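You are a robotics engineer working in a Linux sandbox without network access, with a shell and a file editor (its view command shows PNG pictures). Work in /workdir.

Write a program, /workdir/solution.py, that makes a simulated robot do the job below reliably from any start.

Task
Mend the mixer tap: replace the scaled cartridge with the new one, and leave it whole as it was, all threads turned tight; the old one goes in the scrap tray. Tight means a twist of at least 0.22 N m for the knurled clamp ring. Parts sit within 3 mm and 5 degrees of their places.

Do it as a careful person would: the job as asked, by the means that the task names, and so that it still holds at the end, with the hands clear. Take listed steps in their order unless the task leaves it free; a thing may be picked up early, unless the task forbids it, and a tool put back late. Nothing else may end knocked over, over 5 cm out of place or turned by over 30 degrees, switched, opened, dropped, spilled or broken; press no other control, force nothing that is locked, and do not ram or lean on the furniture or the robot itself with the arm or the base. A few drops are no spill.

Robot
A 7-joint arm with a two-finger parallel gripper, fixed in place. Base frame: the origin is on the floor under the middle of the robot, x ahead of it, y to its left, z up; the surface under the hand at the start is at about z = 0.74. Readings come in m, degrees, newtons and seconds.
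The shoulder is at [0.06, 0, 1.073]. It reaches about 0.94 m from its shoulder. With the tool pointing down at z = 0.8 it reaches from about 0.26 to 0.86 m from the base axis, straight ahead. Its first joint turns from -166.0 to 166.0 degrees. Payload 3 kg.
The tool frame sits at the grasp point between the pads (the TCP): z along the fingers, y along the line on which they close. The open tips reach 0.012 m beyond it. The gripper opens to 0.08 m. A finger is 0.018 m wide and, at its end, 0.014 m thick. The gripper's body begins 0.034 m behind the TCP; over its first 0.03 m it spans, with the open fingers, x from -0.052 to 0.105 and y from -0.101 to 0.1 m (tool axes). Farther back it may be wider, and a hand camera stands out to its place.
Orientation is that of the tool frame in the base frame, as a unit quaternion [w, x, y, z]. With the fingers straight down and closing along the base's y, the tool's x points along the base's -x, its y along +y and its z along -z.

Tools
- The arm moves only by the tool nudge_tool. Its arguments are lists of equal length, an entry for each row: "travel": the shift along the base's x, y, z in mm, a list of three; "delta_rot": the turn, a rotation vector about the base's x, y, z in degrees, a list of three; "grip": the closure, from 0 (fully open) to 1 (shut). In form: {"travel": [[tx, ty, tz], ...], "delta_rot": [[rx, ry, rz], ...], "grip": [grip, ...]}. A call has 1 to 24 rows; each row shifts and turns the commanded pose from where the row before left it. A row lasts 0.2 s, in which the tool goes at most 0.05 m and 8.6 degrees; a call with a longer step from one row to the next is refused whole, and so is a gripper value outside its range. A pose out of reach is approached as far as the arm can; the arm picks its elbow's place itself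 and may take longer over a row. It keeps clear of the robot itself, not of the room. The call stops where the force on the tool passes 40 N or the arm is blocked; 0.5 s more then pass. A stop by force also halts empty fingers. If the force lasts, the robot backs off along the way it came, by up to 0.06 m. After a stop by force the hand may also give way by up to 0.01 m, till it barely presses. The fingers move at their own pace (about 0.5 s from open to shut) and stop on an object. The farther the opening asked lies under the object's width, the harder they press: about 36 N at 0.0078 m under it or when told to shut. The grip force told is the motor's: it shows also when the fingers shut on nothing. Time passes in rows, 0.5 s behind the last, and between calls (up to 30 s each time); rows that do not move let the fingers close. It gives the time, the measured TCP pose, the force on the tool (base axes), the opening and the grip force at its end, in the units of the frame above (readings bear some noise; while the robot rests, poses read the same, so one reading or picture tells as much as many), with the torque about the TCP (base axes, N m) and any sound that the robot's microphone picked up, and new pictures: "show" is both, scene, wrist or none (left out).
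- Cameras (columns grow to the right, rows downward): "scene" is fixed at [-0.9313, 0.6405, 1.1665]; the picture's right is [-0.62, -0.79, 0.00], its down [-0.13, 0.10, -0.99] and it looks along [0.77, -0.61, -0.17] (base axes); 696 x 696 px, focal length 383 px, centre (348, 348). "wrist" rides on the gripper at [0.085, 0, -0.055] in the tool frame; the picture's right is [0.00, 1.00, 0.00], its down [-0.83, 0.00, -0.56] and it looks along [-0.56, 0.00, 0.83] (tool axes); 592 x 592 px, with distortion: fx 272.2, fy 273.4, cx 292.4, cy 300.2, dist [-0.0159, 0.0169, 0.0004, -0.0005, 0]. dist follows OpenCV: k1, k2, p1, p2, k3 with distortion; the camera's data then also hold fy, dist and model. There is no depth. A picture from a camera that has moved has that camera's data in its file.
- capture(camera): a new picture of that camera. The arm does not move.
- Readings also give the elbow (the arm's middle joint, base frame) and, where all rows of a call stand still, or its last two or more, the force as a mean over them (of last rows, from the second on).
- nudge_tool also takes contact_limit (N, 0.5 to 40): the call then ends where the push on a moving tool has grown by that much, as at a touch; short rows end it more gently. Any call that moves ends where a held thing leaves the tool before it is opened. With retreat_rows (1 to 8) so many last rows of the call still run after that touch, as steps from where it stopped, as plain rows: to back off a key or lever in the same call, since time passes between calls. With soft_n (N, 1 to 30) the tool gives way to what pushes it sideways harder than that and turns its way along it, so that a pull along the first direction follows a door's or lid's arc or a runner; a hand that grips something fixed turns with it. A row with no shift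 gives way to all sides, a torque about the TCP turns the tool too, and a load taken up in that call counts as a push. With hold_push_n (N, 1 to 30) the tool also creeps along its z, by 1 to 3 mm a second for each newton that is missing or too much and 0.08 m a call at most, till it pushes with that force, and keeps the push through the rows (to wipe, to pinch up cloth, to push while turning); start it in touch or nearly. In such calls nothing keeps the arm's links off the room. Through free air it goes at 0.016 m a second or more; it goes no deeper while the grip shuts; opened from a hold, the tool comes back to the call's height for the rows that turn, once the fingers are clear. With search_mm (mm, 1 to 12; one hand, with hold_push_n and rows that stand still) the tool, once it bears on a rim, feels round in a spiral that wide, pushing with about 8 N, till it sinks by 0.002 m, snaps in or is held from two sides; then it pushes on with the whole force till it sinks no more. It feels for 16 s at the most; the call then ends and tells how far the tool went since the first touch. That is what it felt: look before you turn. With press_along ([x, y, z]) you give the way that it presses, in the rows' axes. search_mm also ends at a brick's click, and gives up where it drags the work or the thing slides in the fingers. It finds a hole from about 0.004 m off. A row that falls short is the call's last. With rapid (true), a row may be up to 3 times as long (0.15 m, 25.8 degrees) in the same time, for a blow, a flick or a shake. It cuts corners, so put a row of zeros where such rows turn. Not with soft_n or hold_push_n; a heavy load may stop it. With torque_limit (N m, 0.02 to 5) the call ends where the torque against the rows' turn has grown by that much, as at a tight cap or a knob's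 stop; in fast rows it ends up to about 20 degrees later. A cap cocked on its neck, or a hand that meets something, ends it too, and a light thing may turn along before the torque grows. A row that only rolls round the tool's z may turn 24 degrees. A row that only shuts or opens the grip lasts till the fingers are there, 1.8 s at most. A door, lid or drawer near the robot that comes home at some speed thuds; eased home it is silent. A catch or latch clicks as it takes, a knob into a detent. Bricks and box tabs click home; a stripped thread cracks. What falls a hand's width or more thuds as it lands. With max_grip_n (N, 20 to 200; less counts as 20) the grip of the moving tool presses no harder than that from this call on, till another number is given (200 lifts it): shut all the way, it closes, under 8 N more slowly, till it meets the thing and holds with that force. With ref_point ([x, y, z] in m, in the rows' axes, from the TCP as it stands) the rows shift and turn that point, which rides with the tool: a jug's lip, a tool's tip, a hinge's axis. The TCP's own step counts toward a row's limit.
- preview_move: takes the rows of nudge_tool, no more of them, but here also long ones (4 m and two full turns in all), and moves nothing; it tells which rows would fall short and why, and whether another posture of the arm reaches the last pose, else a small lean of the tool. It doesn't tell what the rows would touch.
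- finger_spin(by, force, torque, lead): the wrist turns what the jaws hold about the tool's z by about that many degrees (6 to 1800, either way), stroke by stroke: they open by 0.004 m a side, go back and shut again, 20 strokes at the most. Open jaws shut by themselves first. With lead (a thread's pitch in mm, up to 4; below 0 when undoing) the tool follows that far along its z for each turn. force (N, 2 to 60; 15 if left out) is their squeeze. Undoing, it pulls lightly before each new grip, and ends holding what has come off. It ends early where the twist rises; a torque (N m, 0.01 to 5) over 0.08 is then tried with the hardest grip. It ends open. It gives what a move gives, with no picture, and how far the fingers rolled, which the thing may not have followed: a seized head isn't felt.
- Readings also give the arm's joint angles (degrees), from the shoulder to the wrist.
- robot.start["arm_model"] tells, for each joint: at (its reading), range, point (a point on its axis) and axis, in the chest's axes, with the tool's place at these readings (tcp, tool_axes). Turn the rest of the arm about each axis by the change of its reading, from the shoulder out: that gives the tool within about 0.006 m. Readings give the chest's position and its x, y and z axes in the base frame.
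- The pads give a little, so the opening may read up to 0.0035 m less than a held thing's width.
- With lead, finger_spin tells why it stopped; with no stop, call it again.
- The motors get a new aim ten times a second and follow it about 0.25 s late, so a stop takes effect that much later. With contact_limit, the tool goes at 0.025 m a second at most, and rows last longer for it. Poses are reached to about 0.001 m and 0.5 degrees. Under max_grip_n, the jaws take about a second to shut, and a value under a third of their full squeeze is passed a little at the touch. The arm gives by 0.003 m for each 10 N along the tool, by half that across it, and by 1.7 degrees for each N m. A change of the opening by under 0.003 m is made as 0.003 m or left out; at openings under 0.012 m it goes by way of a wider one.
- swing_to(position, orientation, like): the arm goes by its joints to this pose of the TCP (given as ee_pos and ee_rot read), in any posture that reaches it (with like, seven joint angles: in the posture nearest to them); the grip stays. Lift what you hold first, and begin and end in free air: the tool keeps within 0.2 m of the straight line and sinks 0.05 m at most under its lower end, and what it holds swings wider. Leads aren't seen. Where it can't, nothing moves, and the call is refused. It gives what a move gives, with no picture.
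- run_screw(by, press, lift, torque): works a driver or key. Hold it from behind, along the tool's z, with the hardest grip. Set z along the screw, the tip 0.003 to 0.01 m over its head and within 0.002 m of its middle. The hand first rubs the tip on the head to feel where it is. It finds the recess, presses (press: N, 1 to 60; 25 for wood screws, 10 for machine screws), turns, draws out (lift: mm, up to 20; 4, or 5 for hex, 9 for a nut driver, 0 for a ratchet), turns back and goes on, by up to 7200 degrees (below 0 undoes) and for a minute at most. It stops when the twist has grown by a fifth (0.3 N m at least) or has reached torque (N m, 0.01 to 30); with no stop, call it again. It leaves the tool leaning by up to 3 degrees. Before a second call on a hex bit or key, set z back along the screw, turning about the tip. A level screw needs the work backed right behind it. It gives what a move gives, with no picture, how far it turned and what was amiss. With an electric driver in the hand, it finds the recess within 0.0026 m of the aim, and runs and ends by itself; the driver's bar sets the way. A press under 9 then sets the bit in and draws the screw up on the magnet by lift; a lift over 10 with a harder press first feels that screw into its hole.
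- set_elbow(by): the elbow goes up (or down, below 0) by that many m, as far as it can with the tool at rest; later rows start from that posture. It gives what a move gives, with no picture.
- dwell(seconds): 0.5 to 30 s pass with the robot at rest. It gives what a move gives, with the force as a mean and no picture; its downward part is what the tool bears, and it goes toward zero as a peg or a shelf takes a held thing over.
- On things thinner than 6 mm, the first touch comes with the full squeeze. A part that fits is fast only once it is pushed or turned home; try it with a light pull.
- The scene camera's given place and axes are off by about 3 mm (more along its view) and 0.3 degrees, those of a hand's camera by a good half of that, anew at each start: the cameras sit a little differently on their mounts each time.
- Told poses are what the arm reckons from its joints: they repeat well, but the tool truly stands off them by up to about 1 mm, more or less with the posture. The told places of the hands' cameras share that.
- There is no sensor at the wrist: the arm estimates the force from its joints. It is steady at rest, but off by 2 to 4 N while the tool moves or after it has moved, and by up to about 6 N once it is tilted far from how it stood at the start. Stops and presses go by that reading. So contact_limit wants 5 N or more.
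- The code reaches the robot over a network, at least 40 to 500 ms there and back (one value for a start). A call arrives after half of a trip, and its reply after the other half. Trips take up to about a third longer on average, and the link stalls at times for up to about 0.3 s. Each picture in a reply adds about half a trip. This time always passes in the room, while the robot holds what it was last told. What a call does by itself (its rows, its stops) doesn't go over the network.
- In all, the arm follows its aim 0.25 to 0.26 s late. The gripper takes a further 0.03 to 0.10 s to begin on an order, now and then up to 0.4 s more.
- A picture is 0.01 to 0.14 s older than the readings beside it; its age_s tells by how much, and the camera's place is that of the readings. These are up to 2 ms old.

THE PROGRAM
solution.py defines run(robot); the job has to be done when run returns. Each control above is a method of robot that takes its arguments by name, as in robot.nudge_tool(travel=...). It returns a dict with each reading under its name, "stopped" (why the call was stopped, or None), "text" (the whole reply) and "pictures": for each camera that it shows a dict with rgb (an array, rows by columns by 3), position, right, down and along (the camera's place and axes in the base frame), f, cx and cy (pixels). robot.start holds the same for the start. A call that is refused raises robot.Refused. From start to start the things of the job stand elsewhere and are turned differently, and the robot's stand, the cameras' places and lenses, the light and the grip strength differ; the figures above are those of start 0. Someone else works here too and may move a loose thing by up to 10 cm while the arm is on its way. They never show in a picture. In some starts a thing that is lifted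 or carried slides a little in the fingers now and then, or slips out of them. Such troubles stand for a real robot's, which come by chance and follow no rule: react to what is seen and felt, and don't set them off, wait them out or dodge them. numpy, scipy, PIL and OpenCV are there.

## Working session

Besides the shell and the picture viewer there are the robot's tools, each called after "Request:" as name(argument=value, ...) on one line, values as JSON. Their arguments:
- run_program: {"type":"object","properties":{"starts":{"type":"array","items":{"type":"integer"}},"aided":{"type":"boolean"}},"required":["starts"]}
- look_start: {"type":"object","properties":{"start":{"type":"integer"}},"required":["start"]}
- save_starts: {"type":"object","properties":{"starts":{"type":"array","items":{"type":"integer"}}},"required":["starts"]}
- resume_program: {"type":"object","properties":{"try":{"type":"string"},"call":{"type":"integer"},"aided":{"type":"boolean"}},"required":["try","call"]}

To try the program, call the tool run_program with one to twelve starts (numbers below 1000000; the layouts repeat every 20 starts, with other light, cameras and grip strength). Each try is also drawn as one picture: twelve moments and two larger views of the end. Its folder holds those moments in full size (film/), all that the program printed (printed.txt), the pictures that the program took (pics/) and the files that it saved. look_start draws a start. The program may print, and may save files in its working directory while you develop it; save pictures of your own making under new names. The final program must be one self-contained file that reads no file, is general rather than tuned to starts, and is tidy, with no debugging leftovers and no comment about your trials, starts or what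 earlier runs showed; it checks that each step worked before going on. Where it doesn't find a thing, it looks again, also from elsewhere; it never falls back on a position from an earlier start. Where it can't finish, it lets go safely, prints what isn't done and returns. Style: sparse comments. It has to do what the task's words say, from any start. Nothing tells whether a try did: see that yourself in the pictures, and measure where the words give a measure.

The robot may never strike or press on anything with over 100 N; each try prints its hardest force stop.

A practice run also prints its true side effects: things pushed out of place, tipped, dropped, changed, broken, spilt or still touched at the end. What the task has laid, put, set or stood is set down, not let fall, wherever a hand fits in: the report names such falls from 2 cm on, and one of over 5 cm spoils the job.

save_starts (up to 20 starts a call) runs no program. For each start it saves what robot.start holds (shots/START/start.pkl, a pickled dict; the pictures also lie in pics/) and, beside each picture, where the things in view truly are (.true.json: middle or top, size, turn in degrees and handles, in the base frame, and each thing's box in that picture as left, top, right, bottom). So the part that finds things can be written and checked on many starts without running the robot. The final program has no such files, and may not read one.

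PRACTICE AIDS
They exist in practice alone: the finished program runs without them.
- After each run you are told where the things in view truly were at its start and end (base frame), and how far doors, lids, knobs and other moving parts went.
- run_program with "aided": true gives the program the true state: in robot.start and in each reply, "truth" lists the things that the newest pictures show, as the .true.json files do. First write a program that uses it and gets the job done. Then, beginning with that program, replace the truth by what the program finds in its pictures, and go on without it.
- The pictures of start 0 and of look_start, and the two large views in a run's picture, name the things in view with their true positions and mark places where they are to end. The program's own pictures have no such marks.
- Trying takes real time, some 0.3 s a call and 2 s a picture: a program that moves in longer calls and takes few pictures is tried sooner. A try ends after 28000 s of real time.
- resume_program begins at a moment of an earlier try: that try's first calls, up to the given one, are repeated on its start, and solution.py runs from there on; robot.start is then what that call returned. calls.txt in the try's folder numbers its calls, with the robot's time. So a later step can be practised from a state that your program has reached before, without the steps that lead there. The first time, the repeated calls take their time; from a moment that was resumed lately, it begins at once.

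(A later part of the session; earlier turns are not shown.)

```bash
cd /workdir && wc -l dev/sol.py && sed -n 1,520p dev/sol.py
```

```text
1498 dev/sol.py
"""Replaces the cartridge of a mixer tap.

Things are found by fitting wire models of them to the edges in the wrist camera's pictures.
A pose is [x, y, z, yaw, lean about x, lean about y] in metres and degrees. A part's origin is
the middle of its foot, and its x points away from its handle, rib or spout. The hand's origin
is the TCP, its z points up the fingers and its x away from the camera.
"""
import itertools
import math
from collections import namedtuple
from contextlib import suppress
from functools import partial

import cv2
import numpy as np
from scipy.spatial import cKDTree
from scipy.spatial.transform import Rotation as Rot

MM = 1e-3
X, _, Z = np.eye(3)
TABLE = 0.74
CARRY = TABLE + 0.187
SHOULDER = np.array([0.06, 0.0])
OPENING = 0.08
FLIP = Rot.from_euler('y', 180, degrees=True)
ROLL_LOW, ROLL_HIGH = -185, 100
THREAD_LEAD = 1.5 * MM / 360


class Failure(Exception):
    """The job cannot go on."""


class Lost(Exception):
    """The part is not in the fingers."""


# ---------------------------------------------------------------- poses

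def wrap(angle):
    return (angle + 180) % 360 - 180


def unit(v):
    return v / np.linalg.norm(v, axis=-1, keepdims=True)


def turn(yaw):
    return Rot.from_euler('z', yaw, degrees=True)


def bearing(position):
    return math.degrees(math.atan2(position[1] - SHOULDER[1], position[0] - SHOULDER[0]))


def offset(x=0.0, y=0.0, z=0.0, yaw=0.0, roll=0.0, pitch=0.0):
    return np.array([x, y, z, yaw, roll, pitch])


def upright(position, z, yaw):
    return offset(position[0], position[1], z, yaw)


def attitude(pose):
    return Rot.from_rotvec([pose[4], pose[5], 0], degrees=True) * turn(pose[3])


def pose_of(position, rotation, near_yaw):
    up = rotation.apply(Z)
    lean = np.cross(Z, up)
    size = np.linalg.norm(lean)
    lean *= math.degrees(math.atan2(size, up[2])) / max(size, 1e-12)
    yaw = (Rot.from_rotvec(lean, degrees=True).inv() * rotation).as_rotvec(degrees=True)[2]
    return np.r_[position, near_yaw + wrap(yaw - near_yaw), lean[:2]]


def place(pose, points):
    return points @ attitude(pose).as_matrix().T + pose[:3]


def local(pose, points):
    return (points - pose[:3]) @ attitude(pose).as_matrix()


def compose(a, b):
    return pose_of(place(a, b[:3]), attitude(a) * attitude(b), a[3] + b[3])


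def inverse(pose):
    return pose_of(local(pose, np.zeros(3)), attitude(pose).inv(), -pose[3])


def lookout(heading):
    return upright(SHOULDER + 0.47 * turn(heading).apply(X)[:2], TABLE + 0.38, heading)


def apart(a, b):
    return math.hypot(a[0] - b[0], a[1] - b[1])


def lean_of(pose):
    return math.hypot(pose[4], pose[5])


def axis_of(pose):
    return attitude(pose).apply(Z)


def alike(a, b, degrees):
    return (attitude(a) * attitude(b).inv()).magnitude() < math.radians(degrees)


# ---------------------------------------------------------------- wire models, in mm

def circle(r, z, n=48, y=0.0):
    a = np.linspace(0, 2 * np.pi, n, endpoint=False)[:, None] + [0, 0.001]
    return np.stack([r * np.cos(a), y + r * np.sin(a), z + 0 * a], -1)


def line(a, b, n=12):
    t = np.linspace(0.08, 0.92, n)[:, None, None] + [[0], [0.001]]
    return np.array(a) * (1 - t) + np.array(b) * t


def mirrored(a, b, n=12):
    flip = np.array([1, -1, 1])
    return np.vstack([line(a, b, n), line(a * flip, b * flip, n)])


def rectangle(x0, x1, half, z, n=12):
    corners = [(x0, -half, z), (x1, -half, z), (x1, half, z), (x0, half, z)]
    return np.vstack([line(corners[i - 1], corners[i], n) for i in range(4)])


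class Shape:
    """Short pieces of a thing's edges, and the drums (r, z0, z1), less their bores, and blocks
    (x0, x1, half y, z0, z1) that can hide them. Outlined drums also show their sides; nothing
    under the floor is seen, and the underside only takes up room."""

    def __init__(self, wires, drums=(), blocks=(), outlined=(), bores=(), underside=(), floor=-1.0):
        self.wires, self.outlined, self.floor = np.vstack(wires), outlined, floor
        self.drums, self.blocks, self.bores = [*drums, *outlined], blocks, bores
        self.bulk = np.vstack([self.wires, *underside])[:, 0] * MM

    def above(self, floor):
        return Shape([self.wires], self.drums, self.blocks, self.outlined, self.bores, floor=floor)

    def points(self, pose):
        return place(pose, self.bulk)

    def hides(self, points, eye):
        rays = points[:, None] + unit(eye - points)[:, None] * np.geomspace(0.8, 170, 50)[:, None]
        x, y, z = np.moveaxis(rays, -1, 0)
        radius, solid = np.hypot(x, y), np.zeros(x.shape, bool)
        for r, z0, z1 in self.drums:
            solid |= (radius < r - 0.3) & (z > z0) & (z < z1 - 0.3)
        for r, z0, z1 in self.bores:
            solid &= (radius > r + 0.3) | (z < z0) | (z > z1)
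        for x0, x1, half, z0, z1 in self.blocks:
            solid |= (x > x0 + 0.3) & (x < x1) & (abs(y) < half - 0.3) & (z > z0) & (z < z1 - 0.3)
        return solid.any(1)

    def edges(self, pose, view):
        eye = local(pose, view.eye) / MM
        far, towards = math.hypot(eye[0], eye[1]), math.atan2(eye[1], eye[0])
        pieces = [self.wires]
        for (r, z0, z1), side in itertools.product(self.outlined, (-1, 1)):
            if far > 1.5 * r:
                a = towards + side * math.acos(r / far)
                x, y = r * math.cos(a), r * math.sin(a)
                pieces.append(line((x, y, z0), (x, y, z1), 8))
        pieces = np.vstack(pieces)
        p = pieces[:, 0]
        return pieces[(p[:, 2] > self.floor) & ~self.hides(p, eye) & view.shows(place(pose, p * MM))] * MM


PLATE_TOP = rectangle(-58.7, 55, 74.8, 14.9, 24)
PLATE_FRONT = line((-58.9, -74, 0), (-58.9, 74, 0), 24)
TAP_BLOCKS = [(-58, 55, 74.7, 0, 14), (-110, 0, 16, 35, 75)]
TAP_DRUMS = [(29, 15, 20), (25, 15, 107)]
HUB = np.vstack([circle(20, 22.85), circle(2.65, 24.45, 12, 4), circle(2.65, 24.45, 12, -4)])
HANDLE = np.vstack([mirrored((-25, 10.4, 18), (-92, 8, 28.5)), line((-92, -8, 28.5), (-92, 8, 28.5), 5)])
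TRAY_RIM = rectangle(-69, 69, 79, 30, 20)

STAND = Shape([PLATE_TOP, PLATE_FRONT], [*TAP_DRUMS, (24, 107, 128)], TAP_BLOCKS)
WHOLE_TAP = Shape([PLATE_TOP, PLATE_FRONT, HUB + 128 * Z, HANDLE + 128 * Z], [*TAP_DRUMS, (20, 107, 150)],
                  [*TAP_BLOCKS, (-55, 0, 9, 140, 145.5), (-91, -55, 7, 148, 150.5)])
COLUMN = Shape([circle(25, z, 24) for z in range(18, 109, 10)])
CROWN = Shape([circle(25, z, 24) for z in (118, 128, 139)])
SPOUT = Shape([rectangle(-108, -20, 14, z, 16) for z in (48, 60, 73)])
PLATE = Shape([rectangle(-58 + d, 55 - d, 75 - d, 15, 20) for d in range(0, 40, 9)])
LEAFLET_FOOT = line((0, -230, 0), (0, 230, 0), 60)
LEAFLET_RIM = Shape([LEAFLET_FOOT, mirrored((0, 210, 0), (96, 210, 265), 20)])
LEAFLET = Shape([line((0.36 * z, -250, z), (0.36 * z, 250, z), 40) for z in range(5, 270, 20)])
TRAY = Shape([TRAY_RIM])
SPARES_TRAY = Shape([rectangle(-64, 64, 64, 11, 20)])
FINGERTIPS = np.vstack([mirrored((x, 36, 0), (x, 60, 0)) for x in (-12, -6, 0, 6, 12)])
FOOTPRINT = np.vstack([circle(r, 0, 2 * r) for r in range(5, 62, 4)])
CARTRIDGE_RIMS = [circle(17.3, 29.5), circle(11.7, 50, 36), circle(11.7, 29.5, 24), circle(17.2, 2.1, 36)]
CARTRIDGE = Shape([*CARTRIDGE_RIMS, rectangle(-4.3, 4.3, 4.3, 67.6, 4), rectangle(-19.4, -12.6, 1.55, 29.7, 5),
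                   mirrored((-4.5, 4.5, 50), (-4.5, 4.5, 66), 6), mirrored((4.5, 4.5, 50), (4.5, 4.5, 66), 6),
                   mirrored((-19, 3.6, 3), (-19, 3.6, 29.5), 8)],
                  blocks=[(-4.5, 4.5, 4.5, 50, 67), (-19, 0, 3.6, 2, 29.5)],
                  outlined=[(17.2, 2, 29.5), (11.7, 29.5, 50)])

# A part in any attitude. core: its edges that are the same all round its axis; holds: heights on
# that axis, each with the width there (mm); blueness: the range of its colour.
Body = namedtuple('Body', 'core length holds blueness')
LEVER_BODY = Body(Shape([circle(20, 22.85), circle(21.6, 0), circle(5, 0, 16)], [(21.6, 0.3, 6), (20, 0.3, 22.8)]),
                  24, ((-1, 43), (4, 43), (12, 43), (19, 43)), (-0.4, 0.15))
SHROUD_BODY = Body(Shape([circle(22.5, 16), circle(9.7, 19, 36), circle(9.7, 16, 36), circle(23.9, 0), circle(21.3, 0)],
                         [(23.6, 0, 5), (16, 15, 19)], outlined=[(23, 0, 15.5)],
                         bores=[(21.3, -1, 16.2), (9.7, 0, 20)]),
                   19, ((1, 46.5), (8, 46.5), (16, 46.5)), (-0.4, 0.15))
RING_BODY = Body(Shape([circle(20.45, 18), circle(12.3, 18.85, 36), circle(20.7, 6.7), circle(19, 0.8),
                        circle(13.2, 0.7, 36)], outlined=[(19, 1, 7), (20.4, 7, 18)], bores=[(12.7, -1, 20)]),
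                 19, ((2, 40), (11, 41), (18, 41)), (-3, -0.3))
CARTRIDGE_BODY = Body(Shape(CARTRIDGE_RIMS, outlined=[*CARTRIDGE.outlined, (5.4, 50, 68)]),
                      68, ((17, 35.5), (47, 24)), (0.12, 3))

# seat, poised: the foot's height over the bench when home and just before it meets the tap;
# sunk: how much of it is hidden when home (mm); grip: the TCP over its foot; push: N to put it home.
Part = namedtuple('Part', 'name shape body seat poised sunk grip width keyed push')
LEVER = Part('lever', Shape([HUB, HANDLE, circle(21.6, 0.3, 32), rectangle(-4.6, 4.6, 4.6, 0, 5)],
                            [(21.6, 0, 6), (20, 0, 22.8)], [(-55, 0, 9, 12, 17.5), (-91, -55, 7, 20, 22.5)],
                            underside=[HANDLE - 4 * Z]),
             LEVER_BODY, 0.128, 0.143, -1, 0.015, 0.043, True, 28)
SHROUD = Part('shroud', Shape([circle(22.5, 16.05), circle(9.7, 19.05, 36), circle(23.9, -0.15)],
                              [(23.6, 0, 5), (22.5, 0, 15.5)]),
              SHROUD_BODY, 0.108, 0.124, 5, 0.0145, 0.0465, False, 26)
RING = Part('clamp ring', Shape([circle(20.2, 18.45), circle(12.7, 18.85, 36), circle(20.7, 7.15), circle(19.3, 0.3)],
                                [(19.3, 0, 8), (20.2, 8, 18.4)]),
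            RING_BODY, 0.101, 0.125, 12, 0.021, 0.041, False, 0)
NEW = Part('new cartridge', CARTRIDGE, CARTRIDGE_BODY, 0.071, 0.112, 40, 0.0525, 0.024, True, 12)
OLD = NEW._replace(name='old cartridge', body=CARTRIDGE_BODY._replace(blueness=(-0.6, 0.05)))


def middle_of(part, pose):
    return place(pose, part.body.length / 2 * MM * Z)


# ---------------------------------------------------------------- pictures

def sample(image, uv):
    flat = uv.reshape(-1, 2).astype(np.float32)
    grid = np.resize(flat, (len(flat) // 1024 + 1, 1024, 2))
    out = cv2.remap(image, grid, None, cv2.INTER_LINEAR)
    return out.reshape(-1, *image.shape[2:])[:len(flat)].reshape(*uv.shape[:-1], *image.shape[2:])


def gradients(colour):
    weighted = colour * np.float32([1, 2.5, 2.5])
    return cv2.Scharr(weighted, -1, 1, 0) / 32, cv2.Scharr(weighted, -1, 0, 1) / 32


class View:
    """A wrist picture. Its colours are log brightness, redness and blueness; the mount corrects
    the camera's told place by a shift and a turn in its own axes."""

    def __init__(self, picture, hand, width, mount):
        self.picture, self.hand = picture, hand
        self.focal = np.array([picture['f'], picture.get('fy', picture['f'])])
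        self.centre = np.array([picture['cx'], picture['cy']])
        self.dist = np.array(picture.get('dist', np.zeros(5)), float)
        self.set_mount(mount)
        smooth = cv2.GaussianBlur(picture['rgb'].astype(np.float32), (0, 0), 0.7)
        r, g, b = np.log(smooth + 12).transpose(2, 0, 1)
        self.colour = np.dstack([(r + g + b) / 3, cv2.GaussianBlur(np.dstack([r - g, b - g]), (0, 0), 0.7)])
        self.gx, self.gy = gradients(self.colour)
        self.edginess = np.linalg.norm(np.hypot(self.gx, self.gy), axis=-1)
        self.backdrop = np.median(self.colour[:len(r) // 2:4, ::4], (0, 1))
        self.open = np.pad(np.ones((r.shape[0] - 6, r.shape[1] - 6), np.uint8), 3)
        self.open[int(self.project(place(hand, np.array([-0.012, 0, 0.033])))[1]) - 3:] = 0
        pad = ((-0.001, -0.012), (0.015, -0.012), (-0.001, 0.007), (0.015, 0.007))
        link = ((0.008, 0.008), (0.015, -0.012), (0.012, 0.034), (0.034, 0.034))
        for side, outline in itertools.product((-1, 1), (pad, link)):
            finger = [(x, side * (width / 2 + y), z) for x in (-0.008, 0.009) for y, z in outline]
            self.cover(place(hand, np.array(finger)))

    def set_mount(self, mount):
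        axes = np.array([self.picture[k] for k in ('right', 'down', 'along')], float)
        self.mount = mount
        self.eye = self.picture['position'] + mount[:3] @ axes
        self.axes = Rot.from_rotvec(mount[3:], degrees=True).as_matrix() @ axes

    def cover(self, points, rim=1):
        if len(points):
            hull = cv2.convexHull(np.round(self.project(points)).astype(np.int32))
            cv2.polylines(cv2.fillConvexPoly(self.open, hull, 0), [hull], True, 0, rim)

    def project(self, points):
        q = (points - self.eye) @ self.axes.T
        x, y = np.moveaxis(np.clip(q[..., :2] / np.maximum(q[..., 2:], 1e-4), -2, 2), -1, 0)
        k1, k2, p1, p2 = self.dist[:4]
        r2 = x * x + y * y
        k = 1 + r2 * (k1 + r2 * k2)
        bent = [x * k + 2 * p1 * x * y + p2 * (r2 + 2 * x * x), y * k + 2 * p2 * x * y + p1 * (r2 + 2 * y * y)]
        return np.stack(bent, -1) * self.focal + self.centre

    def shows(self, points):
        return sample(self.open, self.project(points)) > 0

    def colour_at(self, pose, wire):
        return sample(self.colour, self.project(place(pose, wire[:, 0] * MM)))

    def match(self, pieces, reach):
        """For each piece of edge: the nearest clear edge within reach (px), its normal and a weight."""
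        uv, ahead = np.moveaxis(self.project(pieces), 1, 0)
        normal = unit(ahead - uv + 1e-12)[:, ::-1] * [1, -1]
        steps = np.arange(-reach - 1, reach + 1.01, 0.5)
        across = uv[:, None] + steps[:, None] * normal[:, None]
        gx, gy = sample(self.gx, across), sample(self.gy, across)
        nx, ny = normal.T[:, :, None, None]
        edge = np.maximum(np.linalg.norm(gx * nx + gy * ny, axis=-1) - np.linalg.norm(gx * ny - gy * nx, axis=-1), 0)
        before, mid, after = edge[:, :-2], edge[:, 1:-1], edge[:, 2:]
        peak = (mid >= before) & (mid > after)
        best = np.arange(len(uv)), (peak * mid / (mid + 0.04) * np.exp(-0.5 * (steps[1:-1] / reach) ** 2)).argmax(1)
        a, b, c = before[best], mid[best], after[best]
        shift = steps[1:-1][best[1]] + peak[best] * 0.25 * (a - c) / np.minimum(a - 2 * b + c, -1e-6)
        return uv + shift[:, None] * normal, normal, peak[best] * b ** 2 / (b ** 2 + 0.025 ** 2)


class Plan:
    """A view redrawn as one level of the room seen from above."""

    def __init__(self, view, centre, half, z, step):
        grid = np.arange(-half, half, step)
        x, y = np.meshgrid(centre[0] + grid, centre[1] + grid)
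        self.eye, self.step, self.points = view.eye, step, np.dstack([x, y, z + 0 * x])
        uv = view.project(self.points)
        self.colour = sample(view.colour, uv)
        self.seen = cv2.erode(sample(view.open, uv), np.ones((3, 3), np.uint8)).astype(np.float32)
        gx, gy = gradients(self.colour)
        xx, yy, xy = (gx * gx).sum(2), (gy * gy).sum(2), (gx * gy).sum(2)
        weight = self.seen / (xx + yy + 0.025 ** 2)
        self.flow = [cv2.GaussianBlur(part * weight, (0, 0), 0.8) for part in (xx - yy, 2 * xy)]

    def flatten(self, points):
        """Where the points appear on this level."""
        return self.eye + (points - self.eye) * (self.points[0, 0, 2] - self.eye[2]) / (points[..., 2:] - self.eye[2])

    def mean(self, image, wire, yaw=0.0, weights=1.0):
        """For every place: the mean of the image under the wire laid there."""
        cells = np.round(turn(yaw).apply(wire[:, 0])[:, :2] * MM / self.step).astype(int)
        half = abs(cells).max(initial=0)
        kernel = np.zeros((2 * half + 1, 2 * half + 1), np.float32)
        np.add.at(kernel, (cells[:, 1] + half, cells[:, 0] + half), weights / max(len(wire), 1))
        return cv2.filter2D(image.astype(np.float32), -1, kernel, borderType=cv2.BORDER_CONSTANT)

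    def echo(self, wire, yaw=0.0):
        """For every place: how well the edges there follow the wire."""
        dx, dy, _ = turn(yaw).apply(wire[:, 1] - wire[:, 0]).T
        twice = 2 * np.arctan2(dx, -dy)
        return self.mean(self.flow[0], wire, yaw, np.cos(twice)) + self.mean(self.flow[1], wire, yaw, np.sin(twice))

    def peaks(self, score, count, yaws=(0.0,)):
        """The poses on the bench with the best local maxima of score(yaw)."""
        scores = np.array([score(yaw) for yaw in yaws])
        best, found = scores.max(0), []
        for _ in range(count):
            i, j = np.unravel_index(best.argmax(), best.shape)
            found.append(upright(self.points[i, j], TABLE, yaws[scores[:, i, j].argmax()]))
            cv2.circle(best, (int(j), int(i)), 10, -1.0, -1)
        return found


def fit(views, shape, pose, slack, reaches=(4, 3, 2, 2), mount_slack=None):
    """Draws a shape onto the pictures' edges, held near the pose by slack (mm, degrees).
    Gives the new pose and the share of the shape's edges that were met."""
    slack = np.array(slack, float) * [MM, MM, MM, 1, 1, 1]
    u = np.zeros(6 if mount_slack is None else 12)
    for reach in reaches:
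        now = compose(pose, u[:6] * slack)
        seen = [(view, pieces) for view in views for pieces in [shape.edges(now, view)] if len(pieces) >= 25]
        if not seen:
            return pose, 0.0
        found = [view.match(place(now, pieces), reach) for view, pieces in seen]
        targets, normals, weights = map(np.concatenate, zip(*found))

        def misfit(u):
            if mount_slack is not None:
                for view in views:
                    view.set_mount(u[6:] * mount_slack)
            uv = [view.project(place(pose, place(u[:6] * slack, pieces[:, 0]))) for view, pieces in seen]
            return ((np.concatenate(uv) - targets) * normals).sum(1)

        miss, prior = misfit(u), np.eye(len(u))
        slope = np.array([(misfit(u + 1e-3 * e) - miss) / 1e-3 for e in prior]).T
        step = np.zeros(len(u))
        for _ in range(8):
            w = weights / (1 + ((miss + slope @ step) / max(0.5, reach / 4)) ** 2)
            step = -np.linalg.solve(slope.T @ (slope * w[:, None]) + prior, slope.T @ (w * miss) + u)
        u = u + step
    return compose(pose, u[:6] * slack), float(np.mean(weights * np.exp(-0.5 * misfit(u) ** 2)))


def best_fit(view, shape, seeds, slack, reaches=(4, 3, 2, 2)):
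    results = [fit([view], shape, seed, slack, reaches) for seed in seeds]
    return max(results, key=lambda result: result[1], default=(None, 0.0))


def around(pose, x=0.0, y=0.0, z=0.0, yaw=0.0, pitch=0.0):
    """The pose, and poses that far (mm, degrees) off it each way."""
    steps = np.diag([x * MM, y * MM, z * MM, yaw, 0, pitch])
    return [pose] + [compose(pose, sign * step) for step in steps if step.any() for sign in (-1, 1)]


# ---------------------------------------------------------------- finding things

def spot_tap(view, least, earlier=None):
    """The pose of the whole tap or, given an earlier pose to tell front from back, of its stand; or None."""
    shape = WHOLE_TAP if earlier is None else STAND
    plan = Plan(view, place(view.hand, 0.1 * X), 0.5, TABLE + 0.015, 3 * MM)
    inner, outer = rectangle(-48, 45, 65, 0), rectangle(-70, 66, 86, 0)
    blue = np.clip(plan.colour[..., 2], -0.05, 0.2) * plan.seen

    def score(yaw):
        return plan.echo(PLATE_TOP, yaw) + 3 * (plan.mean(blue, inner, yaw) - plan.mean(blue, outer, yaw))

    seeds = [compose(p, offset(x, yaw=yaw)) for p in plan.peaks(score, 6, np.arange(0, 180, 4.0))
             for x, yaw in ((0, 0), (-0.004, 180))]
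    seeds = [seed for seed in seeds
             if view.shows(shape.points(seed)).mean() > 0.8 and (earlier is None or alike(seed, earlier, 90))]
    pose, support = best_fit(view, shape, seeds, (4, 4, 0, 3, 0, 0))
    return pose if support > least else None


def spot_tray(view, centre, half):
    plan = Plan(view, centre, half, TABLE + 0.03, 3 * MM)
    red = (plan.colour[..., 1] > 0.5) * plan.seen
    inner, outer = rectangle(-55, 55, 65, 0), rectangle(-90, 90, 100, 0)

    def score(yaw):
        return plan.echo(TRAY_RIM, yaw) + plan.mean(red, inner, yaw) - plan.mean(red, outer, yaw)

    pose, support = fit([view], TRAY, plan.peaks(score, 1, np.arange(0, 180, 4.0))[0], (4, 4, 0, 3, 0, 0))
    return pose if support > 0.3 and np.mean(view.colour_at(pose, inner + 10 * Z)[:, 1] > 0.5) > 0.45 else None


def spot_spares_tray(view, centre):
    plan = Plan(view, centre, 0.28, TABLE + 0.011, 3 * MM)
    brown = np.clip(plan.colour[..., 1] - view.backdrop[1], 0, 0.2) * (plan.colour[..., 1] < 0.5) * plan.seen
    inner, outer = rectangle(-55, 55, 55, 0), rectangle(-75, 75, 75, 0)

    def score(yaw):
        return plan.echo(SPARES_TRAY.wires, yaw) + 3 * (plan.mean(brown, inner, yaw) - plan.mean(brown, outer, yaw))

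    pose, support = best_fit(view, SPARES_TRAY, plan.peaks(score, 1, np.arange(0, 90, 3.0)), (4, 4, 0, 3, 0, 0))
    return pose if support > 0.5 else None


def spot_leaflet(views, tap):
    """The middle of the front foot of the leaflet that stands near the tap, or None."""
    plans = [Plan(view, tap, 0.45, TABLE, 3 * MM) for view in views]
    paper = [np.clip(plan.colour[..., 1] - view.backdrop[1], 0, 0.2) * plan.seen for plan, view in zip(plans, views)]
    inner, outer = LEAFLET_FOOT + 8 * X, np.vstack([LEAFLET_FOOT - 8 * X, mirrored((0, 235, 0), (25, 240, 0))])

    def score(yaw):
        return sum(plan.echo(LEAFLET_FOOT, yaw) + 3 * (plan.mean(pale, inner, yaw) - plan.mean(pale, outer, yaw))
                   for plan, pale in zip(plans, paper))

    seeds = [seed for peak in plans[0].peaks(score, 2, tap[3] + np.arange(-44, 45, 2.0)) for seed in around(peak, y=20)]
    pose, support = max((fit(views, LEAFLET_RIM, seed, (4, 15, 0, 2, 0, 0), (8, 6, 4, 2)) for seed in seeds),
                        key=lambda result: result[1])
    return pose if support > 0.3 else None


def looks_like(view, part, pose):
    if part is LEVER:
        red, blue = (np.median(view.colour_at(pose, circle(1, 24.5, 8, y)), 0) for y in (4, -4))
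        return red[1] - blue[1] + blue[2] - red[2] > 0.15
    if part.shape is CARTRIDGE:
        return (np.median(view.colour_at(pose, circle(9, 50))[:, 2]) > 0.12) == (part is NEW)
    top, hole = (view.colour_at(pose, circle(r, 18.5)) for r in (16, 6))
    brass, glare = top[:, 2] < -0.3, top[:, 0] > 5.4
    if part is RING:
        return np.mean(brass | glare) > 0.5
    return np.mean(brass) < 0.5 and np.median(top[:, 0]) - np.median(hole[:, 0]) > 0.15


def handle_met(view, hub, reach):
    """The share of the handle's edges in sight that are met, for every second degree round the lever's hub."""
    handles = [place(compose(hub, offset(yaw=yaw)), HANDLE * MM) for yaw in range(0, 360, 2)]
    met = np.array([view.match(handle, reach)[2] for handle in handles])
    shown = np.array([view.shows(handle[:, 0]) for handle in handles])
    return (met * shown).mean(1) / np.maximum(shown.mean(1), 0.6)


def key_yaw(view, part, pose):
    """The yaw that the lever's handle or the cartridge's white mark gives, or None."""
    if part is LEVER:
        met = handle_met(view, pose, 1)
        return pose[3] + 2 * met.argmax() if met.max() > 0.35 else None
    track = circle(15, 29.6, 120)
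    grey, red, blue = view.colour_at(pose, track).T
    white = grey / 2 + red - blue
    white -= (np.roll(white, 5) + np.roll(white, -5)) / 2
    white[CARTRIDGE.hides(track[:, 0] * [0.9, 0.9, 1], local(pose, view.eye) / MM)] = 0
    return pose[3] + 3 * white.argmax() - 180 if white.max() > 0.25 else None


def spot_part(view, part, centre, half):
    """The pose of a part that stands on the bench or in a tray near the centre, or None."""
    if part is NEW:
        plan = Plan(view, centre, half, TABLE + 0.045, MM)
        blue = np.clip(plan.colour[..., 2], 0.1, 0.3) * 5 * plan.seen
        score = plan.mean(blue, circle(10, 0)) - plan.mean(blue, circle(32, 0))
    else:
        z, *radii = {LEVER: (23, 20), SHROUD: (18, 22.5, 9.7), RING: (18, 20.2, 12.7), OLD: (50, 11.7)}[part]
        plan = Plan(view, centre, half, TABLE + z * MM, MM)
        score = plan.echo(np.vstack([circle(r, 0, 90) for r in radii]))
    slack, found = (3, 3, 3, 5 * part.keyed, 0, 0), []
    for pose in plan.peaks(lambda yaw: score, 5):
        if part.shape is CARTRIDGE:
            pose = best_fit(view, part.shape, around(pose, 4, 4), slack)[0]
        yaw = key_yaw(view, part, pose) if part.keyed else 0.0
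        seeds = around(upright(pose, pose[2], yaw or 0.0), z=4, yaw=5 * part.keyed)
        pose, support = best_fit(view, part.shape, seeds, slack)
        if support > 0.4 and pose[2] > TABLE - 0.008 and looks_like(view, part, pose):
            found.append((support, pose))
```

```bash
cd /workdir && sed -n 520,1020p dev/sol.py
```

```text
            found.append((support, pose))
    return max(found, key=lambda entry: entry[0])[1] if found else None


def refit(view, part, pose):
    """The pose of a part that is still about where it was, or None."""
    seeds = around(pose, 3, 3, 4, 5 * part.keyed)
    pose, support = best_fit(view, part.shape, seeds, (3, 3, 3, 4 * part.keyed, 0, 0))
    return pose if support > 0.45 else None


def clutter(view, pose, wire):
    """The share of the wire's points on the bench that show an edge or a colour other than the bench's."""
    points = place(pose, wire[:, 0] * MM)
    uv = view.project(points[view.shows(points)])
    if not len(uv):
        return 0.0
    tint = np.linalg.norm(sample(view.colour, uv)[:, 1:] - view.backdrop[1:], axis=-1)
    return float(np.mean((sample(view.edginess, uv) > 0.07) | (tint > 0.17)))


def spot_changes(views, earlier, tap):
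    """The places on the bench, the plate or the spout that show the most new edges."""
    grid = np.mgrid[-0.28:0.17:0.005, -0.45:0.45:0.005, 0.015:0.1:0.02].reshape(3, -1).T
    x, y, z = grid.T
    places = place(tap, grid[(z < 0.02) | (abs(y) < 0.02) & (abs(x + 0.065) < 0.045) & (z > 0.07)])
    maps, found = [], []
    for view, before in zip(views, earlier):
        fresh = np.clip(25 * (view.edginess - 1.3 * cv2.dilate(before.edginess, np.ones((5, 5)))) - 0.5, 0, 1)
        maps.append((np.sqrt(cv2.GaussianBlur(fresh * view.open, (0, 0), 9)), view.project(places)))
    for _ in range(4):
        best = sum(sample(fresh, uv) for fresh, uv in maps).argmax()
        found.append(places[best])
        for fresh, uv in maps:
            cv2.circle(fresh, tuple(uv[best].astype(int).tolist()), 32, 0.0, -1)
    return found


def rough_poses(views, body, centre, span):
    """The likeliest poses of a body near the centre, over all directions of its axis."""
    places = centre + np.mgrid[-span:span:0.002, -span:span:0.002, -0.024:0.025:0.002].reshape(3, -1).T
    places = places[places[:, 2] > TABLE + 0.005]
    plans = [Plan(view, centre, span + 0.055, centre[2], 1.2 * MM) for view in views]
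    cells = [(plan.flatten(places) - plan.points[0, 0])[:, :2] / plan.step for plan in plans]
    ranked, count = [], 300
    for k in np.arange(count) + 0.5:
        lean = math.degrees(math.acos(1 - 2 * k / count)) * turn(137.508 * k).apply(X)
        pose = compose(np.r_[centre, 0, lean[:2]], offset(z=-body.length / 2 * MM))
        wires = [plan.flatten(place(pose, body.core.edges(pose, view))) - centre for plan, view in zip(plans, views)]
        score = sum(sample(plan.echo(wire / MM), uv) for plan, wire, uv in zip(plans, wires, cells))
        ranked.append((score.max(), pose + offset(*(places[score.argmax()] - centre))))
    poses = []
    for _, pose in sorted(ranked, key=lambda entry: -entry[0]):
        if all(axis_of(pose) @ axis_of(other) < 0.95 for other in poses):
            poses.append(pose)
            if len(poses) == 8:
                return poses


def spot_fallen(views, part, centre, top):
    """The pose of a part that lies near the centre in any attitude, and the share of its edges that were met;
    top is the middle of the tap's top."""
    body, results = part.body, [(None, 0.0)]
    poses = rough_poses(views, body, centre, 0.08 if part is LEVER else 0.034)
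    poses += [compose(pose, offset(z=body.length * MM, roll=179)) for pose in poses[:3]]
    if part.shape is CARTRIDGE:
        poses += rough_poses(views, body, centre + 0.027 * Z, 0.034)
    for seed in poses:
        pose, support = fit(views, body.core, seed, (3, 3, 3, 0, 6, 6), (4, 3, 3, 2, 2))
        if part is LEVER:
            yaw = 2 * sum(handle_met(view, pose, 2) for view in views).argmax()
            pose, support = fit(views, part.shape, compose(pose, offset(yaw=yaw)), (3, 3, 3, 5, 6, 6))
        blueness = np.median([np.median(view.colour_at(pose, circle(16, 10))[:, 2]) for view in views])
        middle, lowest = middle_of(part, pose), part.shape.points(pose)[:, 2].min()
        buried = lowest < TABLE - 0.007 or apart(middle, top) < 0.028 and middle[2] < top[2]
        if body.blueness[0] < blueness < body.blueness[1] and not buried:
            # Seen from below, the ring nearly passes for an upright one.
            results.append((pose, support - 0.04 * (part is RING) * axis_of(pose)[2]))
    return max(results, key=lambda result: result[1])


# ---------------------------------------------------------------- room for the hand

# The palm, the camera's bracket and the wrist: x0, x1, half y, z0.
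HAND_BLOCKS = [(-0.034, 0.034, 0.103, 0.035), (-0.108, 0.053, 0.025, 0.041), (-0.062, 0.062, 0.062, 0.1)]


def forearm_clearance(hand, points):
    """The forearm counts as a ball, which hangs lower when the hand leans towards the shoulder."""
    sag = np.clip(0.25 * axis_of(hand)[:2] @ unit(SHOULDER - hand[:2]), 0, 0.09)
    centre = place(hand, 0.21 * Z) + (0.06 - sag) * Z
    return min(np.linalg.norm(points - centre, axis=1).min(), centre[2] - TABLE) - 0.125


def clearance(hand, points, opening=OPENING, inner=-1.0):
    """How near the points come to the hand on its way in along the fingers; inner is the half width
    that is left free between them."""
    x, y, z = local(hand, points).T
    blocks = [[np.maximum(x0 - x, x - x1), abs(y) - half, z0 - z] for x0, x1, half, z0 in HAND_BLOCKS]
    outer = opening / 2 + 0.015 + 0.65 * np.clip(z - 0.005, 0, 0.03)
    fingers = [abs(x) - 0.0095, np.maximum(abs(y) - outer, inner - abs(y)), -0.0125 - z]
    gaps = np.array([*blocks, fingers])
    nearest = (np.linalg.norm(np.maximum(gaps, 0), axis=1) + np.minimum(gaps.max(1), 0)).min()
    return min(nearest, forearm_clearance(hand, points))


def hand_corners(opening):
    corners = [(0.052, 0.025, 0.044), (-0.098, 0.02, 0.048), (-0.105, 0.02, 0.06), (0.028, 0.101, 0.04),
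               (-0.028, 0.101, 0.04), (0.009, opening / 2 + 0.014, -0.0125), (-0.009, opening / 2 + 0.014, -0.0125)]
    return np.vstack([corners, corners * np.array([1, -1, 1])])


def ground_clearance(hand, opening):
    return place(hand, hand_corners(opening))[:, 2].min() - TABLE


def room_for(hand, points, opening, inner=-1.0):
    """The clearance of a hand that comes straight down, or down and then in along its fingers."""
    way_in = [compose(hand, offset(z=0.04)) + offset(z=rise) for rise in (0.02, 0.05, 0.09)]
    return min(clearance(step, points, opening, inner) for step in [hand, hand + offset(z=0.02), *way_in])


def opening_for(width):
    return min(width + 0.012, OPENING)


def grasps(body, pose):
    """Poses of the hand across or along a body's axis, each with the width that it closes on."""
    holds = [(offset(z=z * MM, yaw=yaw), width) for z, width in body.holds for yaw in range(0, 360, 15)]
    holds += [(offset(z=body.length / 2 * MM, roll=roll), body.length) for roll in (-90, 90)]
    for (hold, width), pitch in itertools.product(holds, range(-178, 180, 5)):
        hand = compose(pose, compose(hold, offset(pitch=pitch)))
        if lean_of(hand) < 62:
            for back in (0, 0.005):
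                yield compose(hand, offset(z=back)), width * MM


def touches(spot):
    """Poses of the shut hand with its lowest edge at the spot."""
    for yaw, pitch in itertools.product(range(0, 360, 15), (-42, -25, 0, 25, 42, 53, 62)):
        hand = compose(offset(yaw=yaw), offset(pitch=pitch))
        yield hand + offset(*(spot - place(hand, np.array([0.009 * np.sign(pitch), 0, -0.0125]))))


LEANS = [offset(roll=roll, pitch=pitch) for roll in range(-20, 21, 4) for pitch in range(-50, 67, 2)
         if math.hypot(roll, pitch) < 67]
UPS = np.array([local(lean, Z) for lean in LEANS])


def best_release(part, held, width):
    """The hand that leaves a held part over the origin, upright or else flat on its side; and its cost."""
    tilt = np.degrees(np.arccos(np.clip(UPS @ axis_of(held), -1, 1)))
    heights = UPS @ part.shape.points(held).T
    foot, top = heights.min(1), heights.max(1)
    fall = np.maximum(foot - (UPS @ hand_corners(opening_for(width)).T).min(1) + 0.0015, 0)
    rights_itself = tilt < math.degrees(math.atan2(part.body.holds[0][1], part.body.length)) - 12
    lying = 40 + 2 * abs(tilt - 90) + 1500 * (top - foot)
    cost = np.where(rights_itself, tilt, lying) + 2500 * fall + 10 * (1 - UPS[:, 2])
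    best = cost.argmin()
    left = compose(LEANS[best], held)
    hand = LEANS[best] - offset(*middle_of(part, left)[:2], foot[best] - fall[best])
    x, y, _ = attitude(left).apply(X)
    return compose(offset(yaw=-math.degrees(math.atan2(y, x))), hand), cost[best]


# ---------------------------------------------------------------- the arm

class Arm:
    def __init__(self, robot):
        self.robot, self.grip, self.mount = robot, 0.0, np.zeros(6)
        self.snapped = False
        self.note(robot.start)

    def note(self, reply):
        w, x, y, z = reply['ee_rot']
        position = np.array(reply['ee_pos'], float)
        forearm, bend, self.roll = reply['joint angles'][4:]
        self.reply, self.width = reply, reply['grip_width']
        near_yaw = bearing(position) - self.roll - forearm * math.cos(math.radians(bend))
        self.pose = pose_of(position, Rot.from_quat([x, y, z, w]) * FLIP, near_yaw)
        self.snapped |= 'snap' in str(reply.get('heard'))

    def rows(self, travel, turns, **options):
        """Runs the rows; False if they were stopped."""
        for i in range(0, len(travel), 24):
            shifts = (np.array(travel[i:i + 24]) / MM).tolist()
            self.note(self.robot.nudge_tool(travel=shifts, delta_rot=np.array(turns[i:i + 24]).tolist(),
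                                            grip=[self.grip] * len(shifts), **options))
            if 'left the tool' in str(self.reply['stopped']):
                raise Lost
            if self.reply['stopped']:
                return False
        return True

    def still(self, count=1, **options):
        return self.rows(np.zeros((count, 3)), np.zeros((count, 3)), **options)

    def look(self):
        self.still(show='wrist')
        return View(self.reply['pictures']['wrist'], self.pose, self.width, self.mount)

    def set_grip(self, grip):
        self.grip = grip
        self.still()

    def steps(self, poses):
        turns = [(attitude(b) * attitude(a).inv()).as_rotvec(degrees=True) for a, b in zip(poses, poses[1:])]
        return np.diff(np.array(poses)[:, :3], axis=0), np.array(turns)

    @staticmethod
    def between(start, goal, step):
        change = goal - start
        count = math.ceil(max(np.linalg.norm(change[:3]) / step, np.linalg.norm(change[3:]) / 7, 1))
        return np.linspace(start, goal, count + 1)

    def go(self, goal, step=0.035, **options):
        return self.rows(*self.steps(self.between(self.pose, self.unwound(goal), step)), **options)

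    def lift(self, by, step=0.02):
        count = math.ceil(abs(by) / step)
        return self.rows([Z * by / count] * count, np.zeros((count, 3)))

    def route(self, goal):
        """Up, across and down; a leaning hand needs more headroom."""
        height = CARRY + 0.0015 * max(lean_of(self.pose) - 25, lean_of(goal) - 25, 0)
        up, over = (pose + offset(z=max(height - pose[2], 0)) for pose in (self.pose, self.unwound(goal)))
        return [*self.between(up, over, 0.035), self.unwound(goal)]

    def follow(self, way):
        """Goes straight up to the first pose, along the way, and straight down to the last."""
        if way[0][2] - self.pose[2] > 0.005:
            self.lift(way[0][2] - self.pose[2])
        across = [*self.between(self.pose, way[1], 0.045), *way[2:-1]]
        if not (self.rows(*self.steps(across)) and (way[-2][2] == way[-1][2] or self.go(way[-1], 0.02))):
            raise Failure('something is in the way of the hand')

    def cross(self, goal):
        self.follow(self.route(goal))

    def rise(self):
        by = self.route(self.pose)[0][2] - self.pose[2]
        if by > 0.005:
            self.lift(by)

    def straighten(self):
        """Takes a contorted arm back to its usual posture, high over the bench."""
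        _, _, upper_arm, _, forearm, _, _ = self.reply['joint angles']
        if max(abs(upper_arm), abs(forearm)) > 75:
            goal = lookout(bearing(self.pose))
            self.lift(goal[2] - self.pose[2], 0.035)
            self.go(goal)
            x, y, z, w = (attitude(goal) * FLIP).as_quat()
            with suppress(self.robot.Refused):
                self.note(self.robot.swing_to(position=goal[:3].tolist(), orientation=[w, x, y, z],
                                              like=[goal[3], 0, 0, 115, 0, 65, 0]))

    def twist(self, by, lead=0.0, step=12, **options):
        count = max(math.ceil(abs(by) / step), 1)
        return self.rows([Z * by * lead / count] * count, [Z * by / count] * count, **options)

    def press(self, force, count, **options):
        self.still(count, hold_push_n=force, press_along=[0, 0, -1], **options)

    def reaches(self, way):
        travel, turns = self.steps([self.pose, *way[:-3:len(way) // 8 + 1], *way[-3:]])
        reply = self.robot.preview_move(travel=(travel / MM).tolist(), delta_rot=turns.tolist(),
                                        grip=[self.grip] * len(travel))
        return 'would fall short' not in reply

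    @staticmethod
    def unwound(pose):
        """The same pose, with its yaw counted so that the wrist is nearest the middle of its range."""
        middle = bearing(pose) - (ROLL_LOW + ROLL_HIGH) / 2
        return pose + offset(yaw=middle + wrap(pose[3] - middle) - pose[3])


# ---------------------------------------------------------------- the job

class Job:
    def __init__(self, robot):
        self.arm = Arm(robot)
        self.tap = self.site = self.tray = self.spares = self.leaflet = self.first_views = None
        self.fitted, self.loose = [OLD, RING, SHROUD, LEVER], {}
        self.part = self.held = self.span = None

    # ------------------------------------------------------------ looking

    def find_tap(self):
        arm, first = self.arm, bearing(self.arm.pose)
        for swing in (None, 0, 45, 0, -45, -90, -45, 0, 45, 90):
            if swing is not None:
                arm.cross(lookout(np.clip(first + swing, -150, 150)))
            guess = spot_tap(arm.look(), 0.5)
            if guess is not None and 0.4 < apart(guess, SHOULDER) < 0.85:
                arm.cross(compose(upright(guess, TABLE, bearing(guess)), offset(-0.16, z=0.37)))
                self.tap = spot_tap(arm.look(), 0.6)
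                if self.tap is not None:
                    return
        raise Failure('the tap was not found')

    def calibrate(self):
        """Finds the tap's axis and the camera's true place together, from views all round."""
        views = []
        for roll, height in ((70, 0.21), (-15, 0.26), (-100, 0.21), (-180, 0.23), (-25, 0.19)):
            self.arm.cross(upright(self.tap, TABLE + height, bearing(self.tap) - roll))
            views.append(self.arm.look())
        self.tap, support = fit(views, WHOLE_TAP, self.tap, (3, 3, 1, 2, 0, 0), (8, 6, 4, 3, 2, 2),
                                np.array([2 * MM] * 3 + [0.25] * 3))
        if support < 0.5:
            raise Failure('the tap could not be measured')
        self.arm.mount, self.site = views[0].mount, self.tap

    def look_from(self, x, y):
        """Looks down from a place that is fixed to where the tap first stood."""
        self.arm.cross(compose(self.site, offset(x, y, 0.31)))
        return self.look()

    def look(self):
        """Takes a picture; a held part is measured in it and then left out of it."""
        view = self.arm.look()
        if self.part is not None:
            self.measure_held(view)
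            view.cover(self.part.shape.points(compose(view.hand, self.held)))
        return view

    def search(self, name, spot, side):
        for x, y in ((-0.16, 0.15), (-0.2, -0.15), (-0.27, 0.1), (-0.1, 0.3), (-0.12, -0.2), (-0.04, 0)):
            pose = spot(self.look_from(x, y * side))
            if pose is not None:
                return pose
        raise Failure(f'the {name} was not found')

    def find_tray(self):
        self.tray = self.search('scrap tray', lambda view: spot_tray(view, self.tap, 0.5), -1)

    def check_tray(self):
        self.arm.rise()
        self.tray = spot_tray(self.look(), self.tray, 0.25)
        if self.tray is None:
            self.find_tray()

    def find_spare(self):
        self.loose[NEW] = self.search(NEW.name, lambda view: spot_part(view, NEW, view.eye, 0.33), 1)

    def overview(self):
        return [self.look_from(-0.11, y) for y in (0.15, -0.15)]

    def survey(self, part, centre):
        """Looks at a place from four sides for the part, in any attitude."""
        self.arm.straighten()
        views = []
        for roll in (90, 0, -90, -180):
            hand = compose(upright(centre, max(CARRY + 0.01, centre[2] + 0.1), bearing(centre) - roll), offset(-0.06))
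            self.arm.cross(self.easiest(hand + offset(z=rise) for rise in (0, 0.05, 0.1)))
            views.append(self.arm.look())
            for solid in (COLUMN, SPOUT):
                points = solid.points(self.tap)
                views[-1].cover(points[points[:, 2] > centre[2] + 0.02])
        height = 0.127 if SHROUD in self.fitted else 0.118 if RING in self.fitted else 0.108
        return spot_fallen(views, part, centre, place(self.tap, height * Z))

    def find_fallen(self, part):
        def places():
            if part in self.loose:
                yield middle_of(part, self.loose[part])
            views = self.overview()
            known = [(other.shape, pose) for other, pose in self.loose.items() if other is not part]
            for view, (shape, pose) in itertools.product(views, [(CROWN, self.tap), *known]):
                view.cover(shape.points(pose), 24)
            changes = spot_changes(views, self.first_views, self.tap)
            yield from [changes[0], place(self.tap, 0.125 * Z), *changes[1:]]

        doubtful = []
        for centre in places():
            pose, support = self.survey(part, centre)
            # On its side, the shroud mirrors the bench and shows fewer edges.
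            if support > 0.48 or support > 0.39 and part is SHROUD and abs(lean_of(pose) - 90) < 8:
                return pose
            if support > 0.3:
                doubtful.append((support, middle_of(part, pose)))
        for _, centre in sorted(doubtful, key=lambda entry: -entry[0])[:3]:
            pose, support = self.survey(part, centre)
            if support > 0.41:
                return pose
        raise Failure(f'the {part.name} was not found')

    def locate(self, part):
        """Looks straight down on a loose part, and gives that view."""
        self.arm.straighten()
        for attempt in range(5):
            last = self.loose[part]
            ahead = offset(0.075 - 0.015 * attempt)
            hands = [compose(upright(last, CARRY + 0.02, self.tap[3] + yaw), ahead) for yaw in range(0, 360, 30)]
            self.arm.cross(self.easiest(hands))
            view = self.look()
            pose = spot_part(view, part, last, 0.14)
            if pose is None:
                self.retrieve(part)
            else:
                self.loose[part] = pose
                if apart(pose, last) < 0.015:
                    return view
        raise Failure(f'the {part.name} could not be located')

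    def watch_tap(self):
        """Measures the tap in a new picture and gives that; if the tap has been moved, the hand follows it."""
        for _ in range(3):
            view = self.look()
            for reach in (3, 9):
                seeds = around(self.tap, reach, reach, 0, reach)
                pose, support = best_fit(view, STAND, seeds, (reach, reach, 0, 2, 0, 0), (reach + 1, 3, 2, 2))
                if support > 0.55:
                    self.tap = pose
                    return view
            station = compose(inverse(self.tap), self.arm.pose)
            pose = self.search('tap', partial(spot_tap, least=0.6, earlier=self.tap), 1)
            self.tap = upright(pose, self.tap[2], pose[3])
            self.arm.cross(compose(self.tap, station) + offset(z=0.015))
        raise Failure('the tap could not be measured')

    def measure_held(self, view):
        part = self.part
        if abs(self.arm.width - self.span) > 0.006:
            raise Lost
        near = around(view.hand, 3, 0, 3, 6 * part.keyed)
        far = [hand for slid in around(view.hand, 7, 0, 7, 14 * part.keyed, 12) for hand in around(slid, 3, 0, 3, 0, 4)]
        for hands, least in ((near, 0.62), (near + far, 0.4)):
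            seeds = [compose(hand, self.held) for hand in hands]
            pose, support = best_fit(view, part.shape, seeds, (2, 2, 2, 4 * part.keyed, 1, 1))
            if support > least:
                self.held = compose(inverse(view.hand), pose)
                return

    def seat(self, part):
        return compose(self.tap, offset(z=part.seat))

    def on_tap(self, part):
        """How far the part on the tap is off its seat, or None if it is not there."""
        view = self.watch_tap()
        seats = around(self.seat(part), yaw=4.5 * (part is LEVER))
        seeds = [seat + offset(z=rise * MM) for seat in seats for rise in (0, 2, 4, 7, 11)]
        pose, support = best_fit(view, part.shape.above(part.sunk), seeds, (0.5, 0.5, 2, 3 * part.keyed, 0.4, 0.4))
        if support > 0.45 and looks_like(view, part, pose):
            return compose(inverse(self.seat(part)), pose)
        return None

    def inspect(self, part):
        self.arm.straighten()
        self.arm.cross(self.seat(part) + offset(z=part.grip + 0.045))
        return self.on_tap(part)

    # ------------------------------------------------------------ choosing places

    def obstacles(self, without=None):
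        things = [(PLATE, self.tap), (SPOUT, self.tap), (COLUMN, self.tap), (TRAY, self.tray),
                  (SPARES_TRAY, self.spares), (LEAFLET, self.leaflet)]
        parts = {**self.loose, **{part: self.seat(part) for part in self.fitted}}
        things += [(part.shape, pose) for part, pose in parts.items() if part is not without]
        return np.vstack([shape.points(pose) for shape, pose in things if pose is not None])

    def awkwardness(self, hand):
        """The cost of a pose near the arm's limits or turned far round."""
        roll, reach = bearing(hand) - Arm.unwound(hand)[3], apart(place(hand, 0.21 * Z), SHOULDER)
        cramped = min(0.44, apart(hand, SHOULDER)) - reach
        return (max(ROLL_LOW - roll, roll - ROLL_HIGH, 0) / 4 + 200 * max(reach - 0.76, cramped, 0)
                + abs(wrap(hand[3] - self.tap[3])) / 400)

    def strain(self, hand, obstacles):
        """The cost of a pose of the open hand, crowding included."""
        return 400 * max(0.025 - clearance(hand, obstacles), 0) + self.awkwardness(hand)

    def easiest(self, hands):
        return min(hands, key=partial(self.strain, obstacles=self.obstacles()))

    def free_spots(self, view, part, hands, yaws):
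        """Places on the bench, each after the cost of putting the part there with these hands over it."""
        footprint = np.vstack([FOOTPRINT, *[HANDLE * [1.1, k, 0] for k in (0.7, 1.4, 2.1, 2.8) if part is LEVER]])
        points = self.obstacles(part)
        for x, y, yaw in itertools.product((-0.21, -0.19, -0.16), np.arange(-0.25, 0.26, 0.025), yaws):
            spot = compose(self.tap, offset(x, y, yaw=yaw))
            crowding = sum(max(0.13 - apart(spot, at), 0) for other, at in self.loose.items() if other is not part)
            strain = sum(self.strain(compose(spot, hand), points) for hand in hands)
            detour = abs(apart(spot, self.tap) - 0.23)
            yield 30 * clutter(view, spot, footprint) + strain + 40 * crowding + 4 * detour, spot

    def free_spot(self, part):
        spots = self.free_spots(self.look_from(-0.17, 0), part, [offset(z=part.grip)], (0, -60, 60))
        return min(spots, key=lambda entry: entry[0])[1]

    def way_to(self, goal):
        """The poses by which the held part gets to the goal, no higher than the things on the way ask for."""
        goal, points = Arm.unwound(goal), self.obstacles(self.part)
        way = Arm.between(self.arm.pose, goal, 0.02)
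        for hand in way:
            own = self.part.shape.points(compose(hand, self.held))
            below = points[cKDTree(own[:, :2]).query(points[:, :2])[0] < 0.025]
            hand[2] += max(below[:, 2].max(initial=TABLE + 0.012) + 0.02 - own[:, 2].min(), 0)
            while min(clearance(hand, points, self.span), ground_clearance(hand, self.span)) < 0.018:
                hand[2] += 0.005
        heights = np.minimum(np.maximum.accumulate(way[:, 2]), np.maximum.accumulate(way[::-1, 2])[::-1])
        rows = np.arange(len(way))
```

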